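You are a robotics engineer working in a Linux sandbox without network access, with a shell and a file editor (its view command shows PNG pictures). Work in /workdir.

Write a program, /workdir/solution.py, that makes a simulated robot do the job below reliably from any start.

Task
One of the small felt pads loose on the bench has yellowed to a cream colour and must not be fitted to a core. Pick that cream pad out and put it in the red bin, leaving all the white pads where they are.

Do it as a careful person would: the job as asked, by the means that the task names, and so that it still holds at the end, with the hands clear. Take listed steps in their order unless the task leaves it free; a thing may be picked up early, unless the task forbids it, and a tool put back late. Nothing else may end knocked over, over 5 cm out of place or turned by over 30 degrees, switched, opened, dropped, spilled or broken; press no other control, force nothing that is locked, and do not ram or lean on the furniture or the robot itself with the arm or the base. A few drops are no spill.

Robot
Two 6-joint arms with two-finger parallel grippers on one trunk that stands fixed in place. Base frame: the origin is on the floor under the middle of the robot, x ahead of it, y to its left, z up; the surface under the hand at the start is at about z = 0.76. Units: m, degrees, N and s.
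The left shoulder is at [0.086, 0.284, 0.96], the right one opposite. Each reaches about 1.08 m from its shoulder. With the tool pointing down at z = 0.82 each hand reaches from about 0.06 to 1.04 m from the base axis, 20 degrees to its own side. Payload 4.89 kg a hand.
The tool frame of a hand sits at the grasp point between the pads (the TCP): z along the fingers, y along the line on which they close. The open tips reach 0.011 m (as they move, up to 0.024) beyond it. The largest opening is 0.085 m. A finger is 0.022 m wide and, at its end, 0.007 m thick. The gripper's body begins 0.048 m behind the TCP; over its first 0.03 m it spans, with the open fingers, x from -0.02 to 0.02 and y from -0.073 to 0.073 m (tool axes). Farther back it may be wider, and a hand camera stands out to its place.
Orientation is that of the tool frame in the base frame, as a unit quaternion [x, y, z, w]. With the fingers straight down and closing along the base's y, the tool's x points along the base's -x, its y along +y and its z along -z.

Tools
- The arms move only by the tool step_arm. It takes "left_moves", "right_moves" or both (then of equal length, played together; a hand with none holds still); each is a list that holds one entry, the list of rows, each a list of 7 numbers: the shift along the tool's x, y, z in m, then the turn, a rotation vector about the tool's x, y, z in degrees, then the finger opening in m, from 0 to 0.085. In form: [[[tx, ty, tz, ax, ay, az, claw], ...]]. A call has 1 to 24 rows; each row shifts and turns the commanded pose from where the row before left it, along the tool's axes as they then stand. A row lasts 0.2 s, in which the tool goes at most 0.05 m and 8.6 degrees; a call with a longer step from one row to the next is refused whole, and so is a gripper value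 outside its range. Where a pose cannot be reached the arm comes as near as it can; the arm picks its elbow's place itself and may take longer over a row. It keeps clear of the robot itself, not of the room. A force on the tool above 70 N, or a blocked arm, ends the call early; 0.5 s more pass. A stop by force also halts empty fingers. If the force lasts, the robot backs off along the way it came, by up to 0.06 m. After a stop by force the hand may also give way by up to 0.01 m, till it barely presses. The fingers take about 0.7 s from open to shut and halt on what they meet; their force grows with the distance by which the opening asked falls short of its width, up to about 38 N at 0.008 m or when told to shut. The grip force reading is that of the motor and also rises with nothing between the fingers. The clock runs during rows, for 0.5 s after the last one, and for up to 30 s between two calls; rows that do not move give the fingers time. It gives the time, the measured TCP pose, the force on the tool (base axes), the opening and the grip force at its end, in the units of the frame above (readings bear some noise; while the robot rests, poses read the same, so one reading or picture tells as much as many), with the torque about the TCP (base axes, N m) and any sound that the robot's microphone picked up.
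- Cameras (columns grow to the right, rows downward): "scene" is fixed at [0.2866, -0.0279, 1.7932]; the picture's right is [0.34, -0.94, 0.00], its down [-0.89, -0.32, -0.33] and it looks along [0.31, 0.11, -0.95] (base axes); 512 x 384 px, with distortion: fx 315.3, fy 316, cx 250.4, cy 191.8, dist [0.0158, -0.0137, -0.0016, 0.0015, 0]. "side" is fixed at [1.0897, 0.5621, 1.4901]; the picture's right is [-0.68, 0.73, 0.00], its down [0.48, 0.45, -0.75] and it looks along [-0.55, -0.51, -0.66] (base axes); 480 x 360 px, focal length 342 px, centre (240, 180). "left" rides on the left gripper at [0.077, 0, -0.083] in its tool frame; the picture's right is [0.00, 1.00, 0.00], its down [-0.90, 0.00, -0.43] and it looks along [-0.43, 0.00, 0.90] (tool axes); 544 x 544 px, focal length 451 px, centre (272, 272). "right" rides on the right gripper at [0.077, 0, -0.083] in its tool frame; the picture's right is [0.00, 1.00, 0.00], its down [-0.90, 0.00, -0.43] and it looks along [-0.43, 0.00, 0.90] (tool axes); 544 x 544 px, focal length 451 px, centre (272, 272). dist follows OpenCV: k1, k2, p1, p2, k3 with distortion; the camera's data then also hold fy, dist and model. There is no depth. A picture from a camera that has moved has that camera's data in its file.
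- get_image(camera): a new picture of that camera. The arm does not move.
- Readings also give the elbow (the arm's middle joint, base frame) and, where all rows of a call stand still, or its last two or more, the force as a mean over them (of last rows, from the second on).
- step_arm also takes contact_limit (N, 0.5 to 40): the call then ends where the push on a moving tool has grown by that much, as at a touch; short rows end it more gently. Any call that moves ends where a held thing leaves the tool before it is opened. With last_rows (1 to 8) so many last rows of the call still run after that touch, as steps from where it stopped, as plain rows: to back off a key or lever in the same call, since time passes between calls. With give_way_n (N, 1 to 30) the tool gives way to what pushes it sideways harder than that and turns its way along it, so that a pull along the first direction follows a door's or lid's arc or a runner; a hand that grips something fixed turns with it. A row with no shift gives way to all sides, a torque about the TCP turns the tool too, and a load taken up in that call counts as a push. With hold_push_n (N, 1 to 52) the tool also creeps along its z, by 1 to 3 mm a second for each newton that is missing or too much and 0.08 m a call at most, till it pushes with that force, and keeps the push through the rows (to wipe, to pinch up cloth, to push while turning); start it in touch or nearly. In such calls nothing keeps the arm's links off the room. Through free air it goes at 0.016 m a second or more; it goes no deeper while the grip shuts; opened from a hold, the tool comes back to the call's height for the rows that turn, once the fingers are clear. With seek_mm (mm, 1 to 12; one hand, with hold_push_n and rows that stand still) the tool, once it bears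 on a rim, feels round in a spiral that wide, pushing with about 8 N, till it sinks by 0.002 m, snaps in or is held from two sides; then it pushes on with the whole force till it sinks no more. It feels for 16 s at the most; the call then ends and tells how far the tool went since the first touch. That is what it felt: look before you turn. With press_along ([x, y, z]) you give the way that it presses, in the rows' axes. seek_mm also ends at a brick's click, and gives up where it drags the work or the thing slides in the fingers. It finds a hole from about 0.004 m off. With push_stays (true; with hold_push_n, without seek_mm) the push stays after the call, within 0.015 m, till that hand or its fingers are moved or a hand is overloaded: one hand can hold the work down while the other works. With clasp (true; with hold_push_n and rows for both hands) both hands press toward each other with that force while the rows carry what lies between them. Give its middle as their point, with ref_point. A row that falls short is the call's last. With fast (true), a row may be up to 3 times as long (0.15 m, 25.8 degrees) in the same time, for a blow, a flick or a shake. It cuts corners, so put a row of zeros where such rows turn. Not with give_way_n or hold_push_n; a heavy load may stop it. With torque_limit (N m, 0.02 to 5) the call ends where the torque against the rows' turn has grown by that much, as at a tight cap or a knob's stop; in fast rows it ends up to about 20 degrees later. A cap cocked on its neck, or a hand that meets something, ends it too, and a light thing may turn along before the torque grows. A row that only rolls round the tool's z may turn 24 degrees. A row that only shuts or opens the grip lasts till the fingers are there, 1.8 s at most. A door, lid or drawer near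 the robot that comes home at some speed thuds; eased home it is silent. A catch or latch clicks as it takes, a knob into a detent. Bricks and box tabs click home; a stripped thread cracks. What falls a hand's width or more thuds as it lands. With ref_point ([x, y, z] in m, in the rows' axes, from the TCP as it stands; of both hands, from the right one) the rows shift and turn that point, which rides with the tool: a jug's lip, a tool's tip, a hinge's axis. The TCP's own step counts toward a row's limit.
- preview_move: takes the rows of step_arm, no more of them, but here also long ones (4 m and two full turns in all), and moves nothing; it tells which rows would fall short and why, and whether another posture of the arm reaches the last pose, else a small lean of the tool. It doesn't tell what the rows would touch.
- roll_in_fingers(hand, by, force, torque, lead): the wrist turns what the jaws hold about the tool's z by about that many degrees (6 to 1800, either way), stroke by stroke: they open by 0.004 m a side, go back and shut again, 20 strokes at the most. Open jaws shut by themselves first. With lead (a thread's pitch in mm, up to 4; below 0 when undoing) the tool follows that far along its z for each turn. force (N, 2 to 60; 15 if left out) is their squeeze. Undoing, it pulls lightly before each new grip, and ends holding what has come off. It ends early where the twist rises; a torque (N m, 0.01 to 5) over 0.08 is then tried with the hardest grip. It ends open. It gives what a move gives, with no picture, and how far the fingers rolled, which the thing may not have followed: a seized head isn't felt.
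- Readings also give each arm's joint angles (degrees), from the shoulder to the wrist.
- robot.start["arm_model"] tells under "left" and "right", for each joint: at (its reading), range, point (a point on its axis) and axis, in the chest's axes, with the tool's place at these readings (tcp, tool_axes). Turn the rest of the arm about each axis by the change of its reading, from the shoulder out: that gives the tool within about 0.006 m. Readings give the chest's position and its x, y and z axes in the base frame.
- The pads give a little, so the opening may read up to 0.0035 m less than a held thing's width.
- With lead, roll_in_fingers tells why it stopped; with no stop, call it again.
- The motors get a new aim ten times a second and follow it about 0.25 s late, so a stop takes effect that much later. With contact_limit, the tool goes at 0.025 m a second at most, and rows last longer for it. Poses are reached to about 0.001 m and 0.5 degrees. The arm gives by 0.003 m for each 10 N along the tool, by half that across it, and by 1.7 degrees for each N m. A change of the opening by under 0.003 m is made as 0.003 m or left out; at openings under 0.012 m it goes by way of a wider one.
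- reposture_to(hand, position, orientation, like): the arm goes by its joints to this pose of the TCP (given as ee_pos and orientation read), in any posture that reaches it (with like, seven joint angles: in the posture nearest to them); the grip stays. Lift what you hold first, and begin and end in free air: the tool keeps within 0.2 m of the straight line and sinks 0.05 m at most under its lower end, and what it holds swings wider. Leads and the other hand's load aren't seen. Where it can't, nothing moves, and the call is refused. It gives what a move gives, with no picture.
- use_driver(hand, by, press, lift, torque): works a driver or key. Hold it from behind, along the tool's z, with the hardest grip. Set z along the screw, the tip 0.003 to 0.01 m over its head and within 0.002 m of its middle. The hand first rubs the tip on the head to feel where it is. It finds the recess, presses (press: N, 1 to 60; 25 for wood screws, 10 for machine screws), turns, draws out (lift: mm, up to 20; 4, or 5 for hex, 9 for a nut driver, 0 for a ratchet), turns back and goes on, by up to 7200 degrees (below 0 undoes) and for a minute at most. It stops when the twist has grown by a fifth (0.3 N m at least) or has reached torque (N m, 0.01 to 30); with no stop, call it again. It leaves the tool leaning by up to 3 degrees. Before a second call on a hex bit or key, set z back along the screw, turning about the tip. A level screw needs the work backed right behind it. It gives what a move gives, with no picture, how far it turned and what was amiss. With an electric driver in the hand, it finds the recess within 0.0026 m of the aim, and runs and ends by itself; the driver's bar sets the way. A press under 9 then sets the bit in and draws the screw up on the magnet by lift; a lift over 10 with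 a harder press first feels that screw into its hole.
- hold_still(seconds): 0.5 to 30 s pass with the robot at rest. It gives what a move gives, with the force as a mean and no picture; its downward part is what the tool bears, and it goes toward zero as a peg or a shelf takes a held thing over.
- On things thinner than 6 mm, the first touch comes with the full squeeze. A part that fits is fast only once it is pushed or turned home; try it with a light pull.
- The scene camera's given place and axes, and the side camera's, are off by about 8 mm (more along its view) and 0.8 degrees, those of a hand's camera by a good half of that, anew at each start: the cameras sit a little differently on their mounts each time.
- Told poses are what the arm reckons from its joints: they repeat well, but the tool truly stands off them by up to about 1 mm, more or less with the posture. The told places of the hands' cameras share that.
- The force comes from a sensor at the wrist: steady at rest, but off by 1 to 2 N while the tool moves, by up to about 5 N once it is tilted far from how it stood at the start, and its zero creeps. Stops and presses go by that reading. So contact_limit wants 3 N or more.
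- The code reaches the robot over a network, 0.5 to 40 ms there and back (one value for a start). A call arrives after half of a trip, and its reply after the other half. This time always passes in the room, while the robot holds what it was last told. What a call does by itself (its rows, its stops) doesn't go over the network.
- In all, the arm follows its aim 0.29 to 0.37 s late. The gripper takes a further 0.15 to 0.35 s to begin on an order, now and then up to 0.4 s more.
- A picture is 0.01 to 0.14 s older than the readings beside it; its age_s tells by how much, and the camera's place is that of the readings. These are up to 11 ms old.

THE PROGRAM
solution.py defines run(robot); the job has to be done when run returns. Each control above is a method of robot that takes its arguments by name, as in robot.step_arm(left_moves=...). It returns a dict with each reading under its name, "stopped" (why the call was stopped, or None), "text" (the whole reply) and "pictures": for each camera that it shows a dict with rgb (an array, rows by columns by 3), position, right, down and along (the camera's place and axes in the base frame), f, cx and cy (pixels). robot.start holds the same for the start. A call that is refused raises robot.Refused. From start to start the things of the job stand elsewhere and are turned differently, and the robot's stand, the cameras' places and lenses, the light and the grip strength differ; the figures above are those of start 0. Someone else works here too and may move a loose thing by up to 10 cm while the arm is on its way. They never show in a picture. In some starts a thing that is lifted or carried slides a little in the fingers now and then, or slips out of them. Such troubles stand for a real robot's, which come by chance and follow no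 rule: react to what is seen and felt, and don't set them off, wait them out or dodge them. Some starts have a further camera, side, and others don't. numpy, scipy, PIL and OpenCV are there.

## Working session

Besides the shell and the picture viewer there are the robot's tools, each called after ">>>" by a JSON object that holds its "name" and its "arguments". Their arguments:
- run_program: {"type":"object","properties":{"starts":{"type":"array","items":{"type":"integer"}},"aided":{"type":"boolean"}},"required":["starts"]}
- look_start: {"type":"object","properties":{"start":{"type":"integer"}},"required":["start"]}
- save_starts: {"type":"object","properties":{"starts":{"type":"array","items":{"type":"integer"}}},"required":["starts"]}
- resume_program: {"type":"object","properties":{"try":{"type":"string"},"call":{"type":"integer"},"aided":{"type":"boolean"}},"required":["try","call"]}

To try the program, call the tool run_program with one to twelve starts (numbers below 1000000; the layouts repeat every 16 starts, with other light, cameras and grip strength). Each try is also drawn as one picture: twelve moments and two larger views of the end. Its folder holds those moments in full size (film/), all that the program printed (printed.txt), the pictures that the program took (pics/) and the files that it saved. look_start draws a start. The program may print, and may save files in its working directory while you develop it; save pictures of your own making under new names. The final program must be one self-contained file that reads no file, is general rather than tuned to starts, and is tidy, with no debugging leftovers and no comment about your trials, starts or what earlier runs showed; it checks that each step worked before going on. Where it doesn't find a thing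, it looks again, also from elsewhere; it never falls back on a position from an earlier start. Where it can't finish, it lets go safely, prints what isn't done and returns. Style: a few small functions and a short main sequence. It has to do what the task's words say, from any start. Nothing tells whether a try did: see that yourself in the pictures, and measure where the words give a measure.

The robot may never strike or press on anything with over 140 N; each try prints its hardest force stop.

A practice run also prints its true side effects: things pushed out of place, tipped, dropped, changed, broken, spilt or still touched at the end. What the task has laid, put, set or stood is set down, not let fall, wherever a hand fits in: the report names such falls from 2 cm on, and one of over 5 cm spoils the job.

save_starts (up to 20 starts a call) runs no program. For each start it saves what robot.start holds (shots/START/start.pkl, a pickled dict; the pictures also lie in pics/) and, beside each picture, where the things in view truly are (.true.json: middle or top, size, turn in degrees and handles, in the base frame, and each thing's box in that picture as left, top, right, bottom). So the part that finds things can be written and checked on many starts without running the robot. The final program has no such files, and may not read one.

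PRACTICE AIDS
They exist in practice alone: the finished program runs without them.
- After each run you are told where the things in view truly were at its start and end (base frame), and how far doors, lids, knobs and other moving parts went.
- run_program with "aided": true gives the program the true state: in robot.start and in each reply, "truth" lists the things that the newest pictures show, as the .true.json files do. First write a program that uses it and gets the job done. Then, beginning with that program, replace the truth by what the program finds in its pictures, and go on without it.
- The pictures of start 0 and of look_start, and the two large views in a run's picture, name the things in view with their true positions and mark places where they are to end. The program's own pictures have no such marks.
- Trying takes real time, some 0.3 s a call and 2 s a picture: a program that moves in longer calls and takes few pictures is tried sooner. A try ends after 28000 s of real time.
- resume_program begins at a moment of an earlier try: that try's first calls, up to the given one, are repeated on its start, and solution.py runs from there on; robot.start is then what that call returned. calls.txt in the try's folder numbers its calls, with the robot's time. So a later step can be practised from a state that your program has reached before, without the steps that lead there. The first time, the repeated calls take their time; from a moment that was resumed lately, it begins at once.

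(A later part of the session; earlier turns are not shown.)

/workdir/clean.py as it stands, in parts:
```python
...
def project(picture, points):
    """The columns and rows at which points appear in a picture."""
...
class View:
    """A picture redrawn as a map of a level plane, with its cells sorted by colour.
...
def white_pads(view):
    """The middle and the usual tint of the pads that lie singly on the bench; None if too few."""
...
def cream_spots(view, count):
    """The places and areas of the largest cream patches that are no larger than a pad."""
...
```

View /workdir/runs/005_start15/film.png

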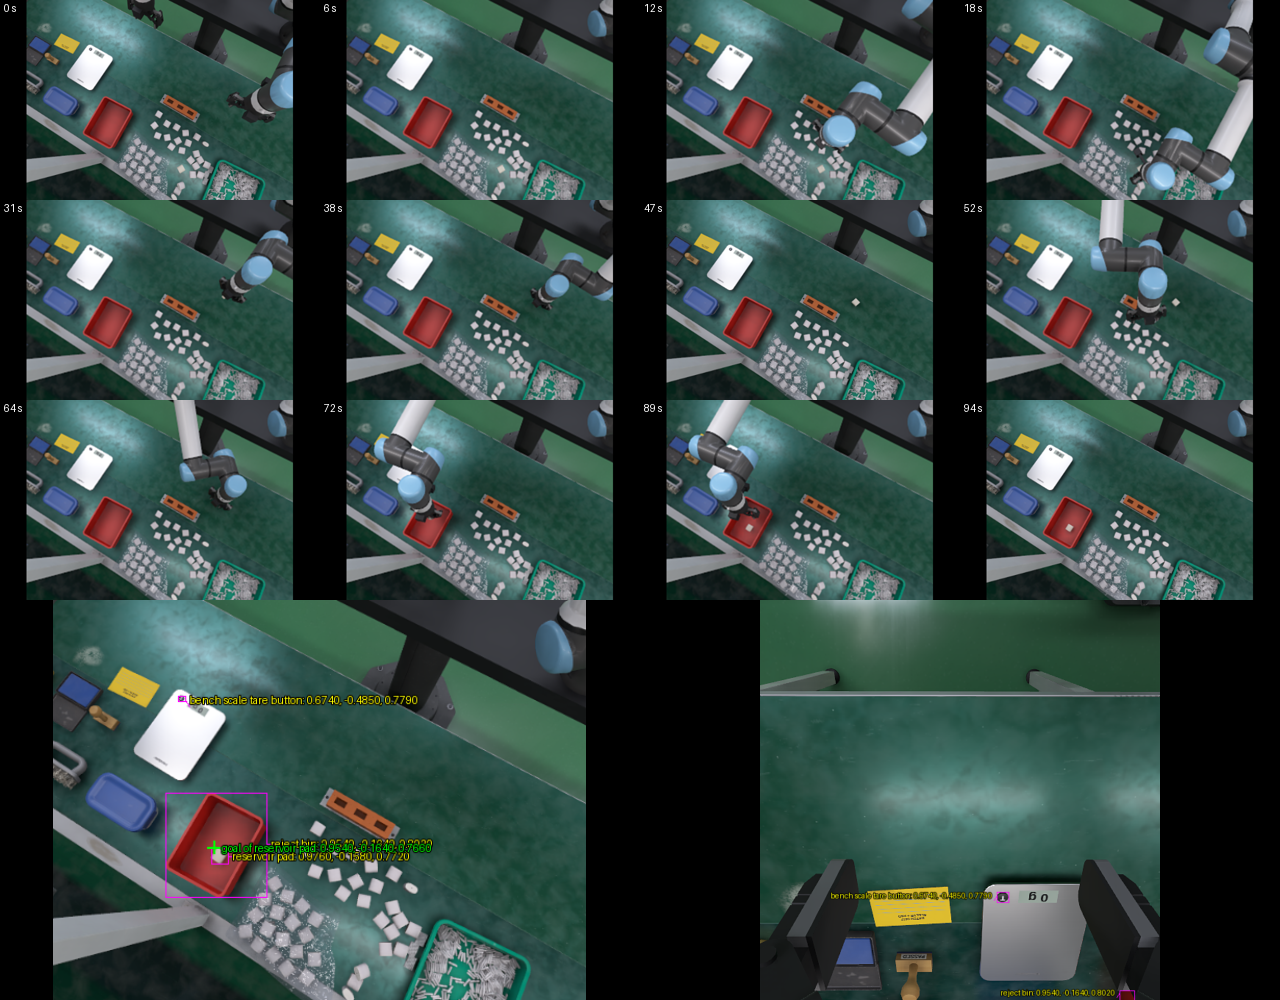

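>>> {"name": "run_program", "arguments": {"starts": [208,210,212,213,214,216,219,220,221,222,237,246]}}

```text
start 208: the program ran to its end; ended at 49 s after 27 calls; force stops 0; side effects: none; picture: runs/006_start208/film.png
truly, at the start (base frame, m): reservoir pad middle [0.912, 0.247, 0.769], turned -119.0 degrees; reject bin middle [0.507, -0.175, 0.802], turned -52.0 degrees; reservoir pad middle [0.75, 0.29, 0.775], turned -90.0 degrees; reservoir pad middle [0.74, 0.24, 0.769], turned -90.0 degrees; reservoir pad middle [0.752, 0.182, 0.769], turned 35.0 degrees; reservoir pad middle [0.788, 0.217, 0.769], turned 100.0 degrees; reservoir pad middle [0.75, 0.13, 0.769], turned -90.0 degrees; reservoir pad middle [0.812, 0.276, 0.769], turned -46.0 degrees; wick sleeve middle [0.798, 0.411, 0.773], turned -104.0 degrees; reservoir pad middle [0.829, 0.305, 0.769], turned -30.0 degrees; wick sleeve middle [0.801, 0.42, 0.77], turned -105.0 degrees; reservoir pad middle [0.805, 0.168, 0.769], turned 60.0 degrees; reservoir pad middle [0.832, 0.342, 0.769], turned 5.0 degrees
truly, at the end (base frame, m): reservoir pad middle [0.511, -0.178, 0.772], turned 127.0 degrees; reject bin middle [0.507, -0.175, 0.802], turned -52.0 degrees; bench scale tare button middle [0.624, -0.485, 0.779], slid to -0.0 (shut 0.0, open 0.002); batch card middle [0.66, -0.63, 0.761], turned -86.0 degrees
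truly, parts that move: bench scale tare button slides from 0 (shut) to 2 (open) mm: -0 at the start, -0 to -0 on the way, -0 at the end
judge_pad cream [0.9135, 0.25, 0.769] yaw 60  a990
judge_pad cream [0.9075, 0.2485, 0.769] yaw 61  a1023
camera_error [-0.0041, 0.0035] -> [0.9116, 0.245, 0.769]
creep left t21.8 short -0.0003 z0.7862 yaw61 lean0 w0.0506 
creep left t37.9 short 0.0002 z0.7882 yaw-53 lean0 w0.0154 touch
The cream pad is in the red bin.

start 210: the program ran to its end; ended at 51 s after 28 calls; force stops 0; side effects: none; picture: runs/006_start210/film.png
truly, at the start (base frame, m): reservoir pad middle [0.912, 0.196, 0.769], turned -119.0 degrees; reject bin middle [0.56, -0.213, 0.802], turned 164.0 degrees; reservoir pad middle [0.75, 0.24, 0.775], turned -90.0 degrees; reservoir pad middle [0.74, -0.03, 0.769], turned -90.0 degrees; reservoir pad middle [0.74, 0.19, 0.769], turned -90.0 degrees; wick sleeve middle [0.797, 0.355, 0.773], turned -102.0 degrees; wick sleeve middle [0.798, 0.36, 0.773], turned -104.0 degrees; reservoir pad middle [0.8, -0.02, 0.769], turned 70.0 degrees; wick sleeve middle [0.801, 0.369, 0.77], turned -105.0 degrees; reservoir pad middle [0.752, 0.132, 0.769], turned 35.0 degrees; reservoir pad middle [0.76, 0.03, 0.769], turned -90.0 degrees; reservoir pad middle [0.812, 0.226, 0.769], turned -46.0 degrees; wick sleeve middle [0.811, 0.364, 0.768], turned -56.0 degrees; reservoir pad middle [0.788, 0.167, 0.769], turned 100.0 degrees; wick sleeve middle [0.802, 0.377, 0.765], turned -15.0 degrees; wick sleeve middle [0.808, 0.377, 0.768], turned -23.0 degrees
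truly, at the end (base frame, m): reservoir pad middle [0.556, -0.203, 0.772], turned 159.0 degrees; reject bin middle [0.56, -0.213, 0.802], turned 164.0 degrees; bench scale tare button middle [0.624, -0.535, 0.779], slid to -0.0 (shut 0.0, open 0.002); batch card middle [0.66, -0.68, 0.761], turned -86.0 degrees; bench scale middle [0.71, -0.48, 0.769], turned -90.0 degrees
truly, parts that move: bench scale tare button slides from 0 (shut) to 2 (open) mm: -0 at the start, -0 to -0 on the way, -0 at the end
judge_pad cream [0.906, 0.199, 0.769] yaw 63  a921
judge_pad cream [0.9075, 0.191, 0.769] yaw 61  a937
camera_error [-0.0043, -0.0049] -> [0.9118, 0.1959, 0.769]
creep left t22.5 short -0.0001 z0.7864 yaw61 lean0 w0.0504 
creep left t39.7 short 0.0016 z0.7896 yaw-22 lean0 w0.0144 
The cream pad is in the red bin.

start 212: the program ran to its end; ended at 52 s after 27 calls; force stops 0; side effects: none; picture: runs/006_start212/film.png
truly, at the start (base frame, m): reservoir pad middle [0.912, 0.197, 0.769], turned -119.0 degrees; reject bin middle [0.663, -0.18, 0.802], turned -171.0 degrees; reservoir pad middle [0.75, 0.24, 0.775], turned -90.0 degrees; reservoir pad middle [0.74, 0.19, 0.769], turned -90.0 degrees; wick sleeve middle [0.797, 0.356, 0.773], turned -102.0 degrees
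truly, at the end (base frame, m): reservoir pad middle [0.665, -0.173, 0.772], turned 165.0 degrees; reject bin middle [0.663, -0.18, 0.802], turned -171.0 degrees; bench scale tare button middle [0.624, -0.535, 0.779], slid to -0.0 (shut 0.0, open 0.002); batch card middle [0.66, -0.68, 0.761], turned -86.0 degrees; bench scale middle [0.71, -0.48, 0.769], turned -90.0 degrees
truly, parts that move: bench scale tare button slides from 0 (shut) to 2 (open) mm: -0 at the start, -0 to -0 on the way, -0 at the end
judge_pad cream [0.911, 0.204, 0.769] yaw 63  a938
judge_pad cream [0.9055, 0.1965, 0.769] yaw 60  a957
camera_error [-0.0073, -0.0004] -> [0.9128, 0.1969, 0.769]
creep left t22.8 short 0.0007 z0.7872 yaw60 lean0 w0.0503 
creep left t39.3 short 0.0035 z0.7915 yaw-14 lean0 w0.0143 touch
The cream pad is in the red bin.

start 213: the program ran to its end; ended at 50 s after 27 calls; force stops 0; side effects: none; picture: runs/006_start213/film.png
truly, at the start (base frame, m): reservoir pad middle [0.912, 0.246, 0.769], turned -119.0 degrees; reject bin middle [0.627, -0.162, 0.802], turned 147.0 degrees; reservoir pad middle [0.75, 0.29, 0.775], turned -90.0 degrees; reservoir pad middle [0.74, 0.24, 0.769], turned -90.0 degrees; wick sleeve middle [0.797, 0.405, 0.773], turned -102.0 degrees; wick sleeve middle [0.798, 0.41, 0.773], turned -104.0 degrees; wick sleeve middle [0.801, 0.419, 0.77], turned -105.0 degrees; wick sleeve middle [0.811, 0.414, 0.768], turned -56.0 degrees; reservoir pad middle [0.812, 0.276, 0.769], turned -46.0 degrees; wick sleeve middle [0.802, 0.427, 0.765], turned -15.0 degrees; wick sleeve middle [0.808, 0.427, 0.768], turned -23.0 degrees; wick sleeve middle [0.812, 0.404, 0.765], turned -45.0 degrees; reservoir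 pad middle [0.752, 0.182, 0.769], turned 35.0 degrees; reservoir pad middle [0.788, 0.217, 0.769], turned 100.0 degrees; reservoir pad middle [0.832, 0.342, 0.769], turned 5.0 degrees; reservoir pad middle [0.829, 0.305, 0.769], turned -30.0 degrees
truly, at the end (base frame, m): reservoir pad middle [0.629, -0.161, 0.772], turned 149.0 degrees; reject bin middle [0.627, -0.162, 0.802], turned 147.0 degrees; bench scale tare button middle [0.624, -0.485, 0.779], slid to -0.0 (shut 0.0, open 0.002); batch card middle [0.66, -0.63, 0.761], turned -86.0 degrees
truly, parts that move: bench scale tare button slides from 0 (shut) to 2 (open) mm: -0 at the start, -0 to -0 on the way, -0 at the end
judge_pad cream [0.912, 0.2455, 0.769] yaw 60  a924
judge_pad cream [0.911, 0.2455, 0.769] yaw 60  a947
camera_error [-0.0005, 0.0007] -> [0.9115, 0.2448, 0.769]
creep left t22.1 short 0.0009 z0.7874 yaw60 lean0 w0.0504 
creep left t38.0 short 0.0040 z0.7920 yaw-31 lean0 w0.0151 touch
The cream pad is in the red bin.

start 214: the program ran to its end; ended at 49 s after 28 calls; force stops 0; side effects: none; picture: runs/006_start214/film.png
truly, at the start (base frame, m): reservoir pad middle [0.912, 0.246, 0.769], turned -119.0 degrees; reject bin middle [0.626, -0.146, 0.802], turned 130.0 degrees; reservoir pad middle [0.75, 0.29, 0.775], turned -90.0 degrees; wick sleeve middle [0.797, 0.405, 0.773], turned -102.0 degrees; wick sleeve middle [0.798, 0.41, 0.773], turned -104.0 degrees; wick sleeve middle [0.801, 0.419, 0.77], turned -105.0 degrees; wick sleeve middle [0.797, 0.426, 0.766], turned -14.0 degrees; wick sleeve middle [0.79, 0.494, 0.776], turned 18.0 degrees; reservoir pad middle [0.74, 0.24, 0.769], turned -90.0 degrees; wick sleeve middle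 [0.794, 0.446, 0.765], turned -50.0 degrees; wick sleeve middle [0.797, 0.442, 0.765], turned -50.0 degrees; wick sleeve middle [0.808, 0.427, 0.768], turned -23.0 degrees; wick sleeve middle [0.811, 0.414, 0.768], turned -56.0 degrees; wick sleeve middle [0.802, 0.427, 0.765], turned -15.0 degrees; wick sleeve middle [0.801, 0.439, 0.765], turned -50.0 degrees; wick sleeve middle [0.79, 0.5, 0.773], turned -154.0 degrees
truly, at the end (base frame, m): reservoir pad middle [0.629, -0.145, 0.772], turned 136.0 degrees; reject bin middle [0.626, -0.146, 0.802], turned 130.0 degrees; bench scale tare button middle [0.624, -0.485, 0.779], slid to -0.0 (shut 0.0, open 0.002); batch card middle [0.66, -0.63, 0.761], turned -86.0 degrees
truly, parts that move: bench scale tare button slides from 0 (shut) to 2 (open) mm: -0 at the start, -0 to -0 on the way, -0 at the end
judge_pad cream [0.911, 0.244, 0.769] yaw 60  a910
judge_pad cream [0.913, 0.244, 0.769] yaw 61  a952
camera_error [0.001, -0.0014] -> [0.912, 0.2454, 0.769]
creep left t21.7 short -0.0005 z0.7860 yaw61 lean0 w0.0503 
creep left t38.1 short 0.0012 z0.7892 yaw-45 lean0 w0.0144 
The cream pad is in the red bin.

start 216: the program ran to its end; ended at 51 s after 27 calls; force stops 0; side effects: none; picture: runs/006_start216/film.png
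truly, at the start (base frame, m): reservoir pad middle [0.912, 0.196, 0.769], turned -119.0 degrees; reject bin middle [0.569, -0.171, 0.802], turned 147.0 degrees; reservoir pad middle [0.75, 0.24, 0.775], turned -90.0 degrees; wick sleeve middle [0.797, 0.355, 0.773], turned -102.0 degrees; reservoir pad middle [0.74, 0.19, 0.769], turned -90.0 degrees; wick sleeve middle [0.798, 0.36, 0.773], turned -104.0 degrees; wick sleeve middle [0.801, 0.369, 0.77], turned -105.0 degrees; wick sleeve middle [0.811, 0.364, 0.768], turned -56.0 degrees; wick sleeve middle [0.802, 0.377, 0.765], turned -15.0 degrees; wick sleeve middle [0.808, 0.377, 0.768], turned -23.0 degrees; wick sleeve middle [0.801, 0.389, 0.765], turned -50.0 degrees; wick sleeve middle [0.79, 0.444, 0.776], turned 18.0 degrees; wick sleeve middle [0.812, 0.354, 0.765], turned -45.0 degrees; wick sleeve middle [0.806, 0.399, 0.768], turned -31.0 degrees; wick sleeve middle [0.81, 0.398, 0.769], turned -13.0 degrees; wick sleeve middle [0.814, 0.387, 0.765], turned -42.0 degrees
truly, at the end (base frame, m): reservoir pad middle [0.553, -0.162, 0.772], turned 145.0 degrees; reject bin middle [0.569, -0.171, 0.802], turned 147.0 degrees; bench scale tare button middle [0.624, -0.535, 0.779], slid to -0.0 (shut 0.0, open 0.002); batch card middle [0.66, -0.68, 0.761], turned -86.0 degrees; bench scale middle [0.71, -0.48, 0.769], turned -90.0 degrees
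truly, parts that move: bench scale tare button slides from 0 (shut) to 2 (open) mm: -0 at the start, -0 to -0 on the way, -0 at the end
judge_pad cream [0.905, 0.192, 0.769] yaw 62  a920
judge_pad cream [0.914, 0.187, 0.769] yaw 62  a958
camera_error [0.0013, -0.0083] -> [0.9127, 0.1953, 0.769]
creep left t22.9 short 0.0010 z0.7875 yaw62 lean0 w0.0504 
creep left t39.2 short -0.0003 z0.7877 yaw-34 lean0 w0.0148 
The cream pad is in the red bin.

start 219: the program ran to its end; ended at 53 s after 28 calls; force stops 0; side effects: none; picture: runs/006_start219/film.png
truly, at the start (base frame, m): reservoir pad middle [0.962, 0.196, 0.769], turned -119.0 degrees; reject bin middle [0.677, -0.215, 0.802], turned 122.0 degrees; reservoir pad middle [0.79, 0.19, 0.769], turned -90.0 degrees; reservoir pad middle [0.8, 0.24, 0.775], turned -90.0 degrees; reservoir pad middle [0.802, 0.132, 0.769], turned 35.0 degrees; reservoir pad middle [0.838, 0.167, 0.769], turned 100.0 degrees; reservoir pad middle [0.8, 0.08, 0.769], turned -90.0 degrees; reservoir pad middle [0.862, 0.226, 0.769], turned -46.0 degrees; reservoir pad middle [0.855, 0.118, 0.769], turned 60.0 degrees; reservoir pad middle [0.879, 0.255, 0.769], turned -30.0 degrees; reservoir pad middle [0.81, 0.03, 0.769], turned -90.0 degrees; reservoir pad middle [0.885, 0.158, 0.769], turned 20.0 degrees; wick sleeve middle [0.848, 0.36, 0.773], turned -104.0 degrees; reservoir pad middle [0.882, 0.292, 0.769], turned 5.0 degrees; reservoir pad middle [0.902, 0.216, 0.769], turned -18.0 degrees; wick sleeve middle [0.851, 0.369, 0.77], turned -105.0 degrees
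truly, at the end (base frame, m): reservoir pad middle [0.681, -0.212, 0.772], turned 120.0 degrees; reject bin middle [0.677, -0.215, 0.802], turned 122.0 degrees; bench scale tare button middle [0.674, -0.535, 0.779], slid to -0.0 (shut 0.0, open 0.002)
truly, parts that move: bench scale tare button slides from 0 (shut) to 2 (open) mm: -0 at the start, -0 to -0 on the way, -0 at the end
judge_pad cream [0.9645, 0.2055, 0.769] yaw 60  a817
judge_pad cream [0.9555, 0.201, 0.769] yaw 62  a970
camera_error [-0.0074, 0.0036] -> [0.9629, 0.1974, 0.769]
creep left t23.4 short 0.0007 z0.7895 yaw62 lean4 w0.0504 
creep left t40.2 short 0.0040 z0.7920 yaw-60 lean0 w0.0151 touch
The cream pad is in the red bin.

start 220: the program ran to its end; ended at 49 s after 27 calls; force stops 0; side effects: none; picture: runs/006_start220/film.png
truly, at the start (base frame, m): reservoir pad middle [0.862, 0.196, 0.769], turned -119.0 degrees; reject bin middle [0.623, -0.168, 0.802], turned 175.0 degrees; reservoir pad middle [0.7, 0.24, 0.775], turned -90.0 degrees; reservoir pad middle [0.69, 0.19, 0.769], turned -90.0 degrees; reservoir pad middle [0.702, 0.132, 0.769], turned 35.0 degrees; reservoir pad middle [0.738, 0.167, 0.769], turned 100.0 degrees; reservoir pad middle [0.7, 0.08, 0.769], turned -90.0 degrees; reservoir pad middle [0.762, 0.226, 0.769], turned -46.0 degrees; wick sleeve middle [0.743, 0.348, 0.769], turned -87.0 degrees; wick sleeve middle [0.747, 0.355, 0.773], turned -102.0 degrees; wick sleeve middle [0.748, 0.36, 0.773], turned -104.0 degrees; reservoir pad middle [0.779, 0.255, 0.769], turned -30.0 degrees; reservoir pad middle [0.755, 0.118, 0.769], turned 60.0 degrees; wick sleeve middle [0.751, 0.369, 0.77], turned -105.0 degrees; reservoir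 pad middle [0.782, 0.292, 0.769], turned 5.0 degrees; wick sleeve middle [0.761, 0.364, 0.768], turned -56.0 degrees
truly, at the end (base frame, m): reservoir pad middle [0.627, -0.162, 0.772], turned 165.0 degrees; reject bin middle [0.623, -0.168, 0.802], turned 175.0 degrees; bench scale tare button middle [0.574, -0.535, 0.779], slid to -0.0 (shut 0.0, open 0.002); batch card middle [0.61, -0.68, 0.761], turned -86.0 degrees; bench scale middle [0.66, -0.48, 0.769], turned -90.0 degrees
truly, parts that move: bench scale tare button slides from 0 (shut) to 2 (open) mm: -0 at the start, -0 to -0 on the way, -0 at the end
judge_pad cream [0.8615, 0.202, 0.769] yaw 61  a957
judge_pad cream [0.8565, 0.197, 0.769] yaw 62  a987
camera_error [-0.0057, 0.0007] -> [0.8622, 0.1963, 0.769]
creep left t22.1 short -0.0011 z0.7854 yaw62 lean0 w0.0504 
creep left t37.9 short 0.0089 z0.7969 yaw-16 lean0 w0.0155 touch
The cream pad is in the red bin.

start 221: the program ran to its end; ended at 53 s after 29 calls; force stops 0; side effects: none; picture: runs/006_start221/film.png
truly, at the start (base frame, m): reservoir pad middle [0.862, 0.196, 0.769], turned -119.0 degrees; reject bin middle [0.546, -0.247, 0.802], turned 96.0 degrees; reservoir pad middle [0.7, 0.24, 0.775], turned -90.0 degrees; bench scale middle [0.66, -0.48, 0.769], turned -90.0 degrees; reservoir pad middle [0.69, 0.19, 0.769], turned -90.0 degrees; reservoir pad middle [0.702, 0.132, 0.769], turned 35.0 degrees; reservoir pad middle [0.738, 0.167, 0.769], turned 100.0 degrees; reservoir pad middle [0.762, 0.226, 0.769], turned -46.0 degrees; wick sleeve middle [0.747, 0.355, 0.773], turned -102.0 degrees; wick sleeve middle [0.748, 0.36, 0.773], turned -104.0 degrees; reservoir pad middle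 [0.779, 0.255, 0.769], turned -30.0 degrees; reservoir pad middle [0.69, -0.03, 0.769], turned -90.0 degrees; wick sleeve middle [0.751, 0.369, 0.77], turned -105.0 degrees; reservoir pad middle [0.782, 0.292, 0.769], turned 5.0 degrees; wick sleeve middle [0.747, 0.376, 0.766], turned -14.0 degrees; wick sleeve middle [0.761, 0.364, 0.768], turned -56.0 degrees
truly, at the end (base frame, m): reservoir pad middle [0.549, -0.24, 0.772], turned 97.0 degrees; reject bin middle [0.546, -0.247, 0.802], turned 96.0 degrees; bench scale tare button middle [0.574, -0.535, 0.779], slid to -0.0 (shut 0.0, open 0.002); batch card middle [0.61, -0.68, 0.761], turned -86.0 degrees; bench scale middle [0.66, -0.48, 0.769], turned -90.0 degrees
truly, parts that move: bench scale tare button slides from 0 (shut) to 2 (open) mm: -0 at the start, -0 to -0 on the way, -0 at the end
judge_pad cream [0.8575, 0.2, 0.769] yaw 60  a849
judge_pad cream [0.8545, 0.193, 0.769] yaw 60  a820
camera_error [-0.006, -0.0016] -> [0.8605, 0.1946, 0.769]
creep left t22.3 short -0.0006 z0.7859 yaw60 lean0 w0.0504 
creep left t39.7 short 0.0017 z0.7897 yaw-84 lean0 w0.0144 
The cream pad is in the red bin.

start 222: the program ran to its end; ended at 65 s after 37 calls; force stops 0; side effects: none; picture: runs/006_start222/film.png
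truly, at the start (base frame, m): reservoir pad middle [0.862, 0.196, 0.769], turned -119.0 degrees; reject bin middle [0.621, -0.152, 0.802], turned 94.0 degrees; reservoir pad middle [0.7, 0.24, 0.775], turned -90.0 degrees; reservoir pad middle [0.69, 0.19, 0.769], turned -90.0 degrees; reservoir pad middle [0.702, 0.132, 0.769], turned 35.0 degrees; reservoir pad middle [0.738, 0.167, 0.769], turned 100.0 degrees; reservoir pad middle [0.762, 0.226, 0.769], turned -46.0 degrees; reservoir pad middle [0.7, 0.08, 0.769], turned -90.0 degrees; wick sleeve middle [0.747, 0.355, 0.773], turned -102.0 degrees; wick sleeve middle [0.748, 0.36, 0.773], turned -104.0 degrees; reservoir pad middle [0.779, 0.255, 0.769], turned -30.0 degrees; reservoir pad middle [0.755, 0.118, 0.769], turned 60.0 degrees; reservoir pad middle [0.782, 0.292, 0.769], turned 5.0 degrees; wick sleeve middle [0.751, 0.369, 0.77], turned -105.0 degrees; reservoir pad middle [0.785, 0.158, 0.769], turned 20.0 degrees; wick sleeve middle [0.761, 0.364, 0.768], turned -56.0 degrees
truly, at the end (base frame, m): reservoir pad middle [0.62, -0.147, 0.772], turned 120.0 degrees; reject bin middle [0.621, -0.152, 0.802], turned 94.0 degrees; bench scale tare button middle [0.574, -0.535, 0.779], slid to -0.0 (shut 0.0, open 0.002); batch card middle [0.61, -0.68, 0.761], turned -86.0 degrees; bench scale middle [0.66, -0.48, 0.769], turned -90.0 degrees
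truly, parts that move: bench scale tare button slides from 0 (shut) to 2 (open) mm: -0 at the start, -0 to -0 on the way, -0 at the end
solution.py:279: RuntimeWarning: Mean of empty slice.
  if view.pale[side | end].mean() < 0.75:
  ret = ret.dtype.type(ret / rcount)
solution.py:283: RuntimeWarning: Mean of empty slice.
  return "glaring" if view.glaring[side].mean() > 0.3 else "other"
judge_pad other [0.5775, 0.0235, 0.775] yaw -46 U a0
judge_pad other [0.689, -0.028, 0.775] yaw 216 U a3
judge_pad other [0.5675, 0.054, 0.775] yaw 207 U a0
judge_pad cream [0.857, 0.195, 0.769] yaw 60  a924
judge_pad cream [0.8615, 0.191, 0.769] yaw 60  a960
camera_error [-0.0002, -0.0048] -> [0.8617, 0.1958, 0.769]
creep left t37.5 short -0.0008 z0.7857 yaw60 lean0 w0.0504 
creep left t54.0 short 0.0009 z0.7889 yaw-60 lean0 w0.0143 
The cream pad is in the red bin.

start 237: the program ran to its end; ended at 51 s after 28 calls; force stops 0; side effects: none; picture: runs/006_start237/film.png
truly, at the start (base frame, m): reservoir pad middle [0.862, 0.196, 0.769], turned -119.0 degrees; reject bin middle [0.546, -0.247, 0.802], turned 96.0 degrees; reservoir pad middle [0.7, 0.24, 0.775], turned -90.0 degrees; reservoir pad middle [0.69, 0.19, 0.769], turned -90.0 degrees; reservoir pad middle [0.702, 0.132, 0.769], turned 35.0 degrees; reservoir pad middle [0.738, 0.167, 0.769], turned 100.0 degrees; reservoir pad middle [0.7, 0.08, 0.769], turned -90.0 degrees; reservoir pad middle [0.762, 0.226, 0.769], turned -46.0 degrees; reservoir pad middle [0.779, 0.255, 0.769], turned -30.0 degrees; reservoir pad middle [0.755, 0.118, 0.769], turned 60.0 degrees; reservoir pad middle [0.782, 0.292, 0.769], turned 5.0 degrees; wick sleeve middle [0.761, 0.364, 0.768], turned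 -56.0 degrees; reservoir pad middle [0.785, 0.158, 0.769], turned 20.0 degrees; reservoir pad middle [0.71, 0.03, 0.769], turned -90.0 degrees; wick sleeve middle [0.758, 0.377, 0.768], turned -23.0 degrees; reservoir pad middle [0.802, 0.216, 0.769], turned -18.0 degrees
truly, at the end (base frame, m): reservoir pad middle [0.545, -0.237, 0.772], turned 96.0 degrees; reject bin middle [0.546, -0.247, 0.802], turned 96.0 degrees; bench scale tare button middle [0.574, -0.535, 0.779], slid to -0.0 (shut 0.0, open 0.002); batch card middle [0.61, -0.68, 0.761], turned -86.0 degrees; bench scale middle [0.66, -0.48, 0.769], turned -90.0 degrees
truly, parts that move: bench scale tare button slides from 0 (shut) to 2 (open) mm: -0 at the start, -0 to -0 on the way, -0 at the end
judge_pad cream [0.856, 0.2, 0.769] yaw 61  a980
judge_pad cream [0.856, 0.1915, 0.769] yaw 60  a998
camera_error [-0.0053, -0.0043] -> [0.8613, 0.1958, 0.769]
creep left t21.9 short 0.0001 z0.7866 yaw60 lean0 w0.0504 
creep left t38.4 short 0.0017 z0.7897 yaw-84 lean0 w0.0139 touch
The cream pad is in the red bin.

start 246: the program ran to its end; ended at 49 s after 27 calls; force stops 0; side effects: none; picture: runs/006_start246/film.png
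truly, at the start (base frame, m): reservoir pad middle [0.912, 0.246, 0.769], turned -119.0 degrees; reject bin middle [0.626, -0.146, 0.802], turned 130.0 degrees; reservoir pad middle [0.74, 0.24, 0.769], turned -90.0 degrees; reservoir pad middle [0.75, 0.29, 0.775], turned -90.0 degrees; reservoir pad middle [0.74, 0.02, 0.769], turned -90.0 degrees; bench scale middle [0.71, -0.43, 0.769], turned -90.0 degrees
truly, at the end (base frame, m): reservoir pad middle [0.631, -0.145, 0.772], turned 136.0 degrees; reject bin middle [0.626, -0.146, 0.802], turned 130.0 degrees; bench scale tare button middle [0.624, -0.485, 0.779], slid to -0.0 (shut 0.0, open 0.002); batch card middle [0.66, -0.63, 0.761], turned -86.0 degrees
truly, parts that move: bench scale tare button slides from 0 (shut) to 2 (open) mm: -0 at the start, -0 to -0 on the way, -0 at the end
judge_pad cream [0.9125, 0.2475, 0.769] yaw 63  a884
judge_pad cream [0.9095, 0.2475, 0.769] yaw 63  a910
camera_error [-0.0015, 0.002] -> [0.911, 0.2455, 0.769]
creep left t22.0 short 0.0003 z0.7868 yaw63 lean0 w0.0504 
creep left t38.0 short 0.0066 z0.7946 yaw-45 lean0 w0.0151 touch
The cream pad is in the red bin.
```

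```bash
cd /workdir && ls runs/006_start222/pics | head -40; cat runs/006_start222/calls.txt | cut -c1-150 | head -30
```

```text
000_left.json
000_left.png
000_right.json
000_right.png
000_scene.json
000_scene.png
000_side.json
000_side.png
004_scene.json
004_scene.png
005_side.json
005_side.png
008_right.json
008_right.png
010_right.json
010_right.png
012_right.json
012_right.png
015_right.json
015_right.png
019_left.json
019_left.png
022_left.json
022_left.png
024_left.json
024_left.png
035_left.json
035_left.png
046_left.json
046_left.png
1 2.9 s step_arm
2 5.8 s step_arm
3 5.8 s get_image
4 6.1 s get_image
5 11.5 s step_arm
6 11.6 s get_image
7 13.3 s step_arm
8 13.3 s get_image
9 14.9 s step_arm
10 15.0 s get_image
11 16.8 s step_arm
12 16.8 s get_image
13 21.8 s step_arm
14 25.9 s step_arm
15 25.9 s get_image
16 28.1 s step_arm
17 28.1 s get_image
18 31.1 s step_arm
19 31.1 s get_image
20 32.7 s step_arm
21 34.0 s step_arm
22 37.5 s step_arm
23 39.0 s step_arm
24 39.8 s step_arm
25 41.5 s step_arm
26 45.2 s step_arm
27 45.2 s get_image
28 46.6 s step_arm
29 47.7 s step_arm
30 53.1 s step_arm
```

View /workdir/runs/006_start222/film.png

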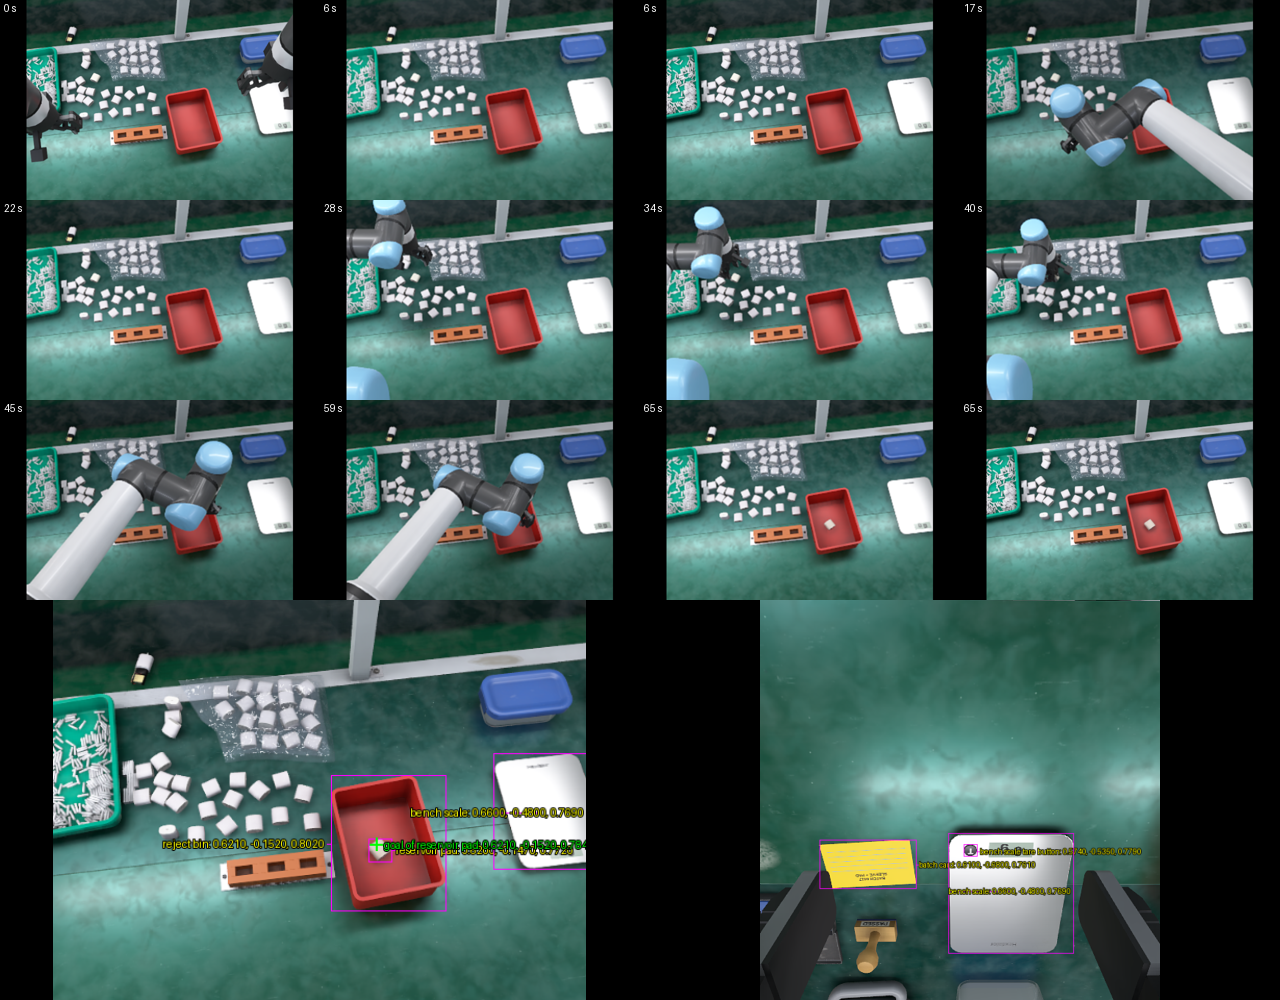

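```bash
cd /workdir && cat runs/006_start222/pics/005_side.json | head -c 900; echo; cat > h.py <<'EOF'
import json, numpy as np, cv2
from PIL import Image
def load(path):
    d = json.load(open(path + '.json'))
    p = {k: (np.array(v) if isinstance(v, list) else v) for k, v in d.items()}
    p['rgb'] = np.array(Image.open(path + '.png').convert('RGB'))
    return p
EOF
cat > t2.py <<'EOF'
from h import *
import clean as S
ims=[]
for n in ['004_scene','005_side']:
    p = load('runs/006_start222/pics/'+n)
    pads = S.white_pads(S.View(p, S.BENCH_MIDDLE, S.BENCH_HALF, 0.0025))
    print(n, pads)
    v = S.View(p, S.BENCH_MIDDLE, S.BENCH_HALF, 0.0025, pads[1] if pads else 0)
    print([(np.round(a,3).tolist(), round(b*1e6)) for a,b in S.cream_spots(v,6)])
    ims.append(np.dstack([v.cream*255, v.bench*120, v.pale*200]).astype(np.uint8))
Image.fromarray(np.hstack(ims)).save('dbg222.png')
EOF
python t2.py
```

```text
{"position": [1.1848, 0.2483, 1.5044], "right": [-0.3815, 0.9244, 0.0], "down": [0.6518, 0.269, -0.709], "along": [-0.6554, -0.2705, -0.7052], "f": 356.7, "cx": 240.0, "cy": 180.0, "age_s": 0.093}
004_scene (array([0.72116173, 0.0980124 ]), array([-0.02274343, -0.01052583]))
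[([1.013, -0.472], 138), ([1.008, -0.525], 89), ([0.852, 0.173], 69), ([0.565, 0.085], 73), ([0.572, -0.015], 69), ([0.602, 0.138], 55)]
005_side (array([0.74700926, 0.11210592]), array([-0.02588763, -0.01221725]))
[([0.658, 0.068], 93), ([0.658, -0.015], 84), ([0.63, -0.28], 60)]
```

View /workdir/dbg222.png

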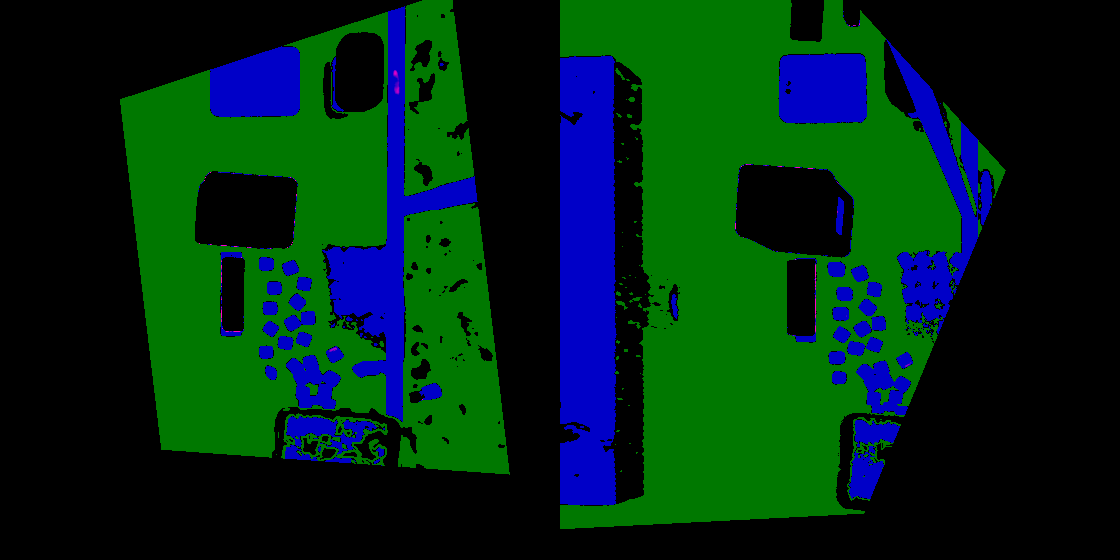

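View /workdir/runs/006_start222/pics/004_scene.png

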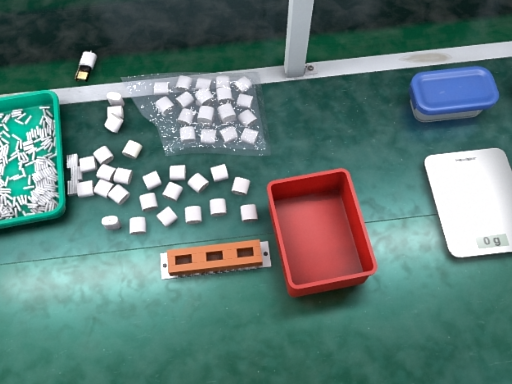

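```bash
cd /workdir && cat > t3.py <<'EOF'
from h import *
import clean as S
np.set_printoptions(linewidth=200, precision=3, suppress=True)
for n in ['004_scene','005_side','000_scene','000_side']:
    p = load('runs/006_start222/pics/'+n)
    pads = S.white_pads(S.View(p, S.BENCH_MIDDLE, S.BENCH_HALF, 0.0025))
    c,r = S.project(p, np.array([[0.862,0.196,0.775]]))
    c,r=int(c[0]),int(r[0])
    crop=p['rgb'][r-25:r+25,c-25:c+25]
    Image.fromarray(crop).resize((400,400),Image.NEAREST).save(f'crop_{n}.png')
    v = S.View(p, (0.86,0.19), 0.04, 0.004, pads[1])
    print(n, pads[1])
    print((v.tint.mean(2)*1000*v.pale).astype(int)[2:-2,2:-2])
ims=[np.array(Image.open(f'crop_{n}.png')) for n in ['004_scene','005_side']]
Image.fromarray(np.hstack(ims)).save('crop222.png')
EOF
python t3.py | head -36
```

```text
004_scene [-0.023 -0.011]
[[  0   0   0   0   0   0   0   0   0   0   0   0   0   0   0   0]
 [  0   0   0   0   0   0   0   0   0   0   0   0   0   0   0   0]
 [  0   0   0   0   0   0   0  19  14   0   0   0   0   0   0   0]
 [  0   0   0   0   0  33  46  50  45  22   0   0   0   0   0   0]
 [  0   0   0  19  44  49  47  42  34  22   4   0   0   0   0   0]
 [  0   0   7  36  43  39  33  26  22  18  14  -8   0   0   0   0]
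 [  0   0   2  25  27  24  20  18  18  17  16   7   0   0   0   0]
 [  0   0 -24  12  17  17  17  17  17  17  17  14  -4   0   0   0]
 [  0   0   0  -4  13  16  16  17  17  16  16  14  -3   0   0   0]
 [  0   0   0 -29   8  16  16  16  16  15  11   0   0   0   0   0]
 [  0   0   0   0  -8  12  16  16  12   2   0   0   0   0   0   0]
 [  0   0   0   0   0  -3  10   7 -11   0   0   0   0   0   0   0]
 [  0   0   0   0   0   0   0   0   0   0   0   0   0   0   0   0]
 [  0   0   0   0   0   0   0   0   0   0   0   0   0   0   0   0]
 [  0   0   0   0   0   0   0   0   0   0   0   0   0   0   0   0]
 [  0   0   0   0   0   0   0   0   0   0   0   0   0   0   0   0]]
005_side [-0.026 -0.012]
[[  0   0   0   0   0   0   0   0   0   0   0   0   0   0   0   0]
 [  0   0   0   0   0   0   0   0   0   0   0   0   0   0   0   0]
 [  0   0   0   0   0   0   0   0   0   0   0   0   0   0   0   0]
 [  0   0   0   0   0   0   0   0   0   0   0   0   0   0   0   0]
 [  0   0   0   0   0   0   0   0   0   0   0   0   0   0   0   0]
 [  0   0   0   0   0   0   0   0   0   0   0   0   0   0   0   0]
 [  0   0   0   0   0   0   0   0   0   0   0   0   0  -4  18  -1]
 [  0   0   0   0   0   0   0   0   0   0   0   0  19  30  31  18]
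 [  0   0   0   0   0   0   0   0   0   0   6  29  32  28  27  24]
 [  0   0   0   0   0   0   0   0   0  11  30  32  27  25  29  28]
 [  0   0   0   0   0   0   0   0   0  15  27  27  27  26  29  30]
 [-30 -39   0   0   0   0   0   0   0  -1  22  27  27  23  24  28]
 [ -9 -14   0   0   0   0   0   0   0   0  11  21  24  23  23  28]
 [-13 -15 -34   0   0   0   0   0   0   0  -6  17  29  35  37  44]
 [-12 -11 -25   0   0   0   0   0   0   0   0   5  26  38  48  33]
 [ -9  -9 -18   0   0   0   0   0   0   0   0   0  14  26   0   0]]
000_scene [-0.02  -0.005]
[[  0   0   0   0   0   0   0   0   0   0   0   0   0   0   0   0]
```

View /workdir/crop222.png

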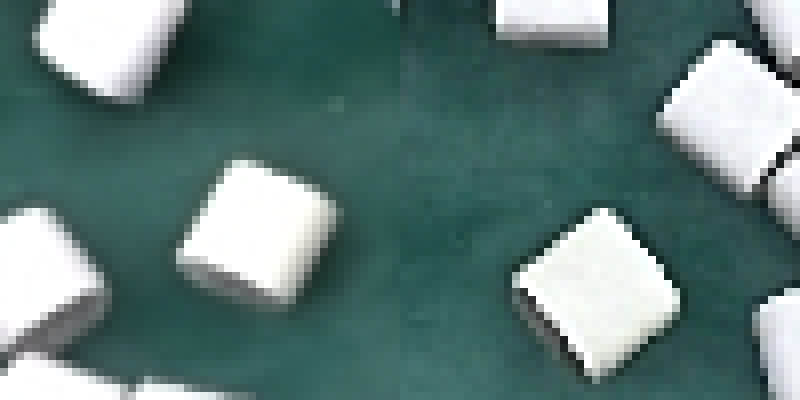

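>>> {"name": "save_starts", "arguments": {"starts": [300,301,302,303,304,305,306,307,308,309,310,311,312,313,314,315,316,317,318,319]}}

```text
shots/300: start.pkl, pics/000_scene.true.json, pics/000_right.true.json, pics/000_left.true.json, pics/000_side.true.json
shots/301: start.pkl, pics/000_scene.true.json, pics/000_right.true.json, pics/000_left.true.json, pics/000_side.true.json
shots/302: start.pkl, pics/000_scene.true.json, pics/000_right.true.json, pics/000_left.true.json, pics/000_side.true.json
shots/303: start.pkl, pics/000_scene.true.json, pics/000_right.true.json, pics/000_left.true.json, pics/000_side.true.json
shots/304: start.pkl, pics/000_scene.true.json, pics/000_right.true.json, pics/000_left.true.json, pics/000_side.true.json
shots/305: start.pkl, pics/000_scene.true.json, pics/000_right.true.json, pics/000_left.true.json, pics/000_side.true.json
shots/306: start.pkl, pics/000_scene.true.json, pics/000_right.true.json, pics/000_left.true.json, pics/000_side.true.json
shots/307: start.pkl, pics/000_scene.true.json, pics/000_right.true.json, pics/000_left.true.json, pics/000_side.true.json
shots/308: start.pkl, pics/000_scene.true.json, pics/000_right.true.json, pics/000_left.true.json, pics/000_side.true.json
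shots/309: start.pkl, pics/000_scene.true.json, pics/000_right.true.json, pics/000_left.true.json, pics/000_side.true.json
shots/310: start.pkl, pics/000_scene.true.json, pics/000_right.true.json, pics/000_left.true.json, pics/000_side.true.json
shots/311: start.pkl, pics/000_scene.true.json, pics/000_right.true.json, pics/000_left.true.json, pics/000_side.true.json
shots/312: start.pkl, pics/000_scene.true.json, pics/000_right.true.json, pics/000_left.true.json, pics/000_side.true.json
shots/313: start.pkl, pics/000_scene.true.json, pics/000_right.true.json, pics/000_left.true.json, pics/000_side.true.json
shots/314: start.pkl, pics/000_scene.true.json, pics/000_right.true.json, pics/000_left.true.json, pics/000_side.true.json
shots/315: start.pkl, pics/000_scene.true.json, pics/000_right.true.json, pics/000_left.true.json, pics/000_side.true.json
shots/316: start.pkl, pics/000_scene.true.json, pics/000_right.true.json, pics/000_left.true.json, pics/000_side.true.json
shots/317: start.pkl, pics/000_scene.true.json, pics/000_right.true.json, pics/000_left.true.json, pics/000_side.true.json
shots/318: start.pkl, pics/000_scene.true.json, pics/000_right.true.json, pics/000_left.true.json, pics/000_side.true.json
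shots/319: start.pkl, pics/000_scene.true.json, pics/000_right.true.json, pics/000_left.true.json, pics/000_side.true.json
```

>>> {"name": "save_starts", "arguments": {"starts": [320,321,322,323,324,325,326,327,328,329,330,331,332,333,334,335,336,337,338,339]}}

```text
shots/320: start.pkl, pics/000_scene.true.json, pics/000_right.true.json, pics/000_left.true.json, pics/000_side.true.json
shots/321: start.pkl, pics/000_scene.true.json, pics/000_right.true.json, pics/000_left.true.json, pics/000_side.true.json
shots/322: start.pkl, pics/000_scene.true.json, pics/000_right.true.json, pics/000_left.true.json, pics/000_side.true.json
shots/323: start.pkl, pics/000_scene.true.json, pics/000_right.true.json, pics/000_left.true.json, pics/000_side.true.json
shots/324: start.pkl, pics/000_scene.true.json, pics/000_right.true.json, pics/000_left.true.json, pics/000_side.true.json
shots/325: start.pkl, pics/000_scene.true.json, pics/000_right.true.json, pics/000_left.true.json, pics/000_side.true.json
shots/326: start.pkl, pics/000_scene.true.json, pics/000_right.true.json, pics/000_left.true.json, pics/000_side.true.json
shots/327: start.pkl, pics/000_scene.true.json, pics/000_right.true.json, pics/000_left.true.json, pics/000_side.true.json
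shots/328: start.pkl, pics/000_scene.true.json, pics/000_right.true.json, pics/000_left.true.json, pics/000_side.true.json
shots/329: start.pkl, pics/000_scene.true.json, pics/000_right.true.json, pics/000_left.true.json, pics/000_side.true.json
shots/330: start.pkl, pics/000_scene.true.json, pics/000_right.true.json, pics/000_left.true.json, pics/000_side.true.json
shots/331: start.pkl, pics/000_scene.true.json, pics/000_right.true.json, pics/000_left.true.json, pics/000_side.true.json
shots/332: start.pkl, pics/000_scene.true.json, pics/000_right.true.json, pics/000_left.true.json, pics/000_side.true.json
shots/333: start.pkl, pics/000_scene.true.json, pics/000_right.true.json, pics/000_left.true.json, pics/000_side.true.json
shots/334: start.pkl, pics/000_scene.true.json, pics/000_right.true.json, pics/000_left.true.json, pics/000_side.true.json
shots/335: start.pkl, pics/000_scene.true.json, pics/000_right.true.json, pics/000_left.true.json, pics/000_side.true.json
shots/336: start.pkl, pics/000_scene.true.json, pics/000_right.true.json, pics/000_left.true.json, pics/000_side.true.json
shots/337: start.pkl, pics/000_scene.true.json, pics/000_right.true.json, pics/000_left.true.json, pics/000_side.true.json
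shots/338: start.pkl, pics/000_scene.true.json, pics/000_right.true.json, pics/000_left.true.json, pics/000_side.true.json
shots/339: start.pkl, pics/000_scene.true.json, pics/000_right.true.json, pics/000_left.true.json, pics/000_side.true.json
```

>>> {"name": "save_starts", "arguments": {"starts": [340,341,342,343,344,345,346,347,348,349,350,351,352,353,354,355,356,357,358,359]}}

```text
shots/340: start.pkl, pics/000_scene.true.json, pics/000_right.true.json, pics/000_left.true.json, pics/000_side.true.json
shots/341: start.pkl, pics/000_scene.true.json, pics/000_right.true.json, pics/000_left.true.json, pics/000_side.true.json
shots/342: start.pkl, pics/000_scene.true.json, pics/000_right.true.json, pics/000_left.true.json, pics/000_side.true.json
shots/343: start.pkl, pics/000_scene.true.json, pics/000_right.true.json, pics/000_left.true.json, pics/000_side.true.json
shots/344: start.pkl, pics/000_scene.true.json, pics/000_right.true.json, pics/000_left.true.json, pics/000_side.true.json
shots/345: start.pkl, pics/000_scene.true.json, pics/000_right.true.json, pics/000_left.true.json, pics/000_side.true.json
shots/346: start.pkl, pics/000_scene.true.json, pics/000_right.true.json, pics/000_left.true.json, pics/000_side.true.json
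shots/347: start.pkl, pics/000_scene.true.json, pics/000_right.true.json, pics/000_left.true.json, pics/000_side.true.json
shots/348: start.pkl, pics/000_scene.true.json, pics/000_right.true.json, pics/000_left.true.json, pics/000_side.true.json
shots/349: start.pkl, pics/000_scene.true.json, pics/000_right.true.json, pics/000_left.true.json, pics/000_side.true.json
shots/350: start.pkl, pics/000_scene.true.json, pics/000_right.true.json, pics/000_left.true.json, pics/000_side.true.json
shots/351: start.pkl, pics/000_scene.true.json, pics/000_right.true.json, pics/000_left.true.json, pics/000_side.true.json
shots/352: start.pkl, pics/000_scene.true.json, pics/000_right.true.json, pics/000_left.true.json, pics/000_side.true.json
shots/353: start.pkl, pics/000_scene.true.json, pics/000_right.true.json, pics/000_left.true.json, pics/000_side.true.json
shots/354: start.pkl, pics/000_scene.true.json, pics/000_right.true.json, pics/000_left.true.json, pics/000_side.true.json
shots/355: start.pkl, pics/000_scene.true.json, pics/000_right.true.json, pics/000_left.true.json, pics/000_side.true.json
shots/356: start.pkl, pics/000_scene.true.json, pics/000_right.true.json, pics/000_left.true.json, pics/000_side.true.json
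shots/357: start.pkl, pics/000_scene.true.json, pics/000_right.true.json, pics/000_left.true.json, pics/000_side.true.json
shots/358: start.pkl, pics/000_scene.true.json, pics/000_right.true.json, pics/000_left.true.json, pics/000_side.true.json
shots/359: start.pkl, pics/000_scene.true.json, pics/000_right.true.json, pics/000_left.true.json, pics/000_side.true.json
```

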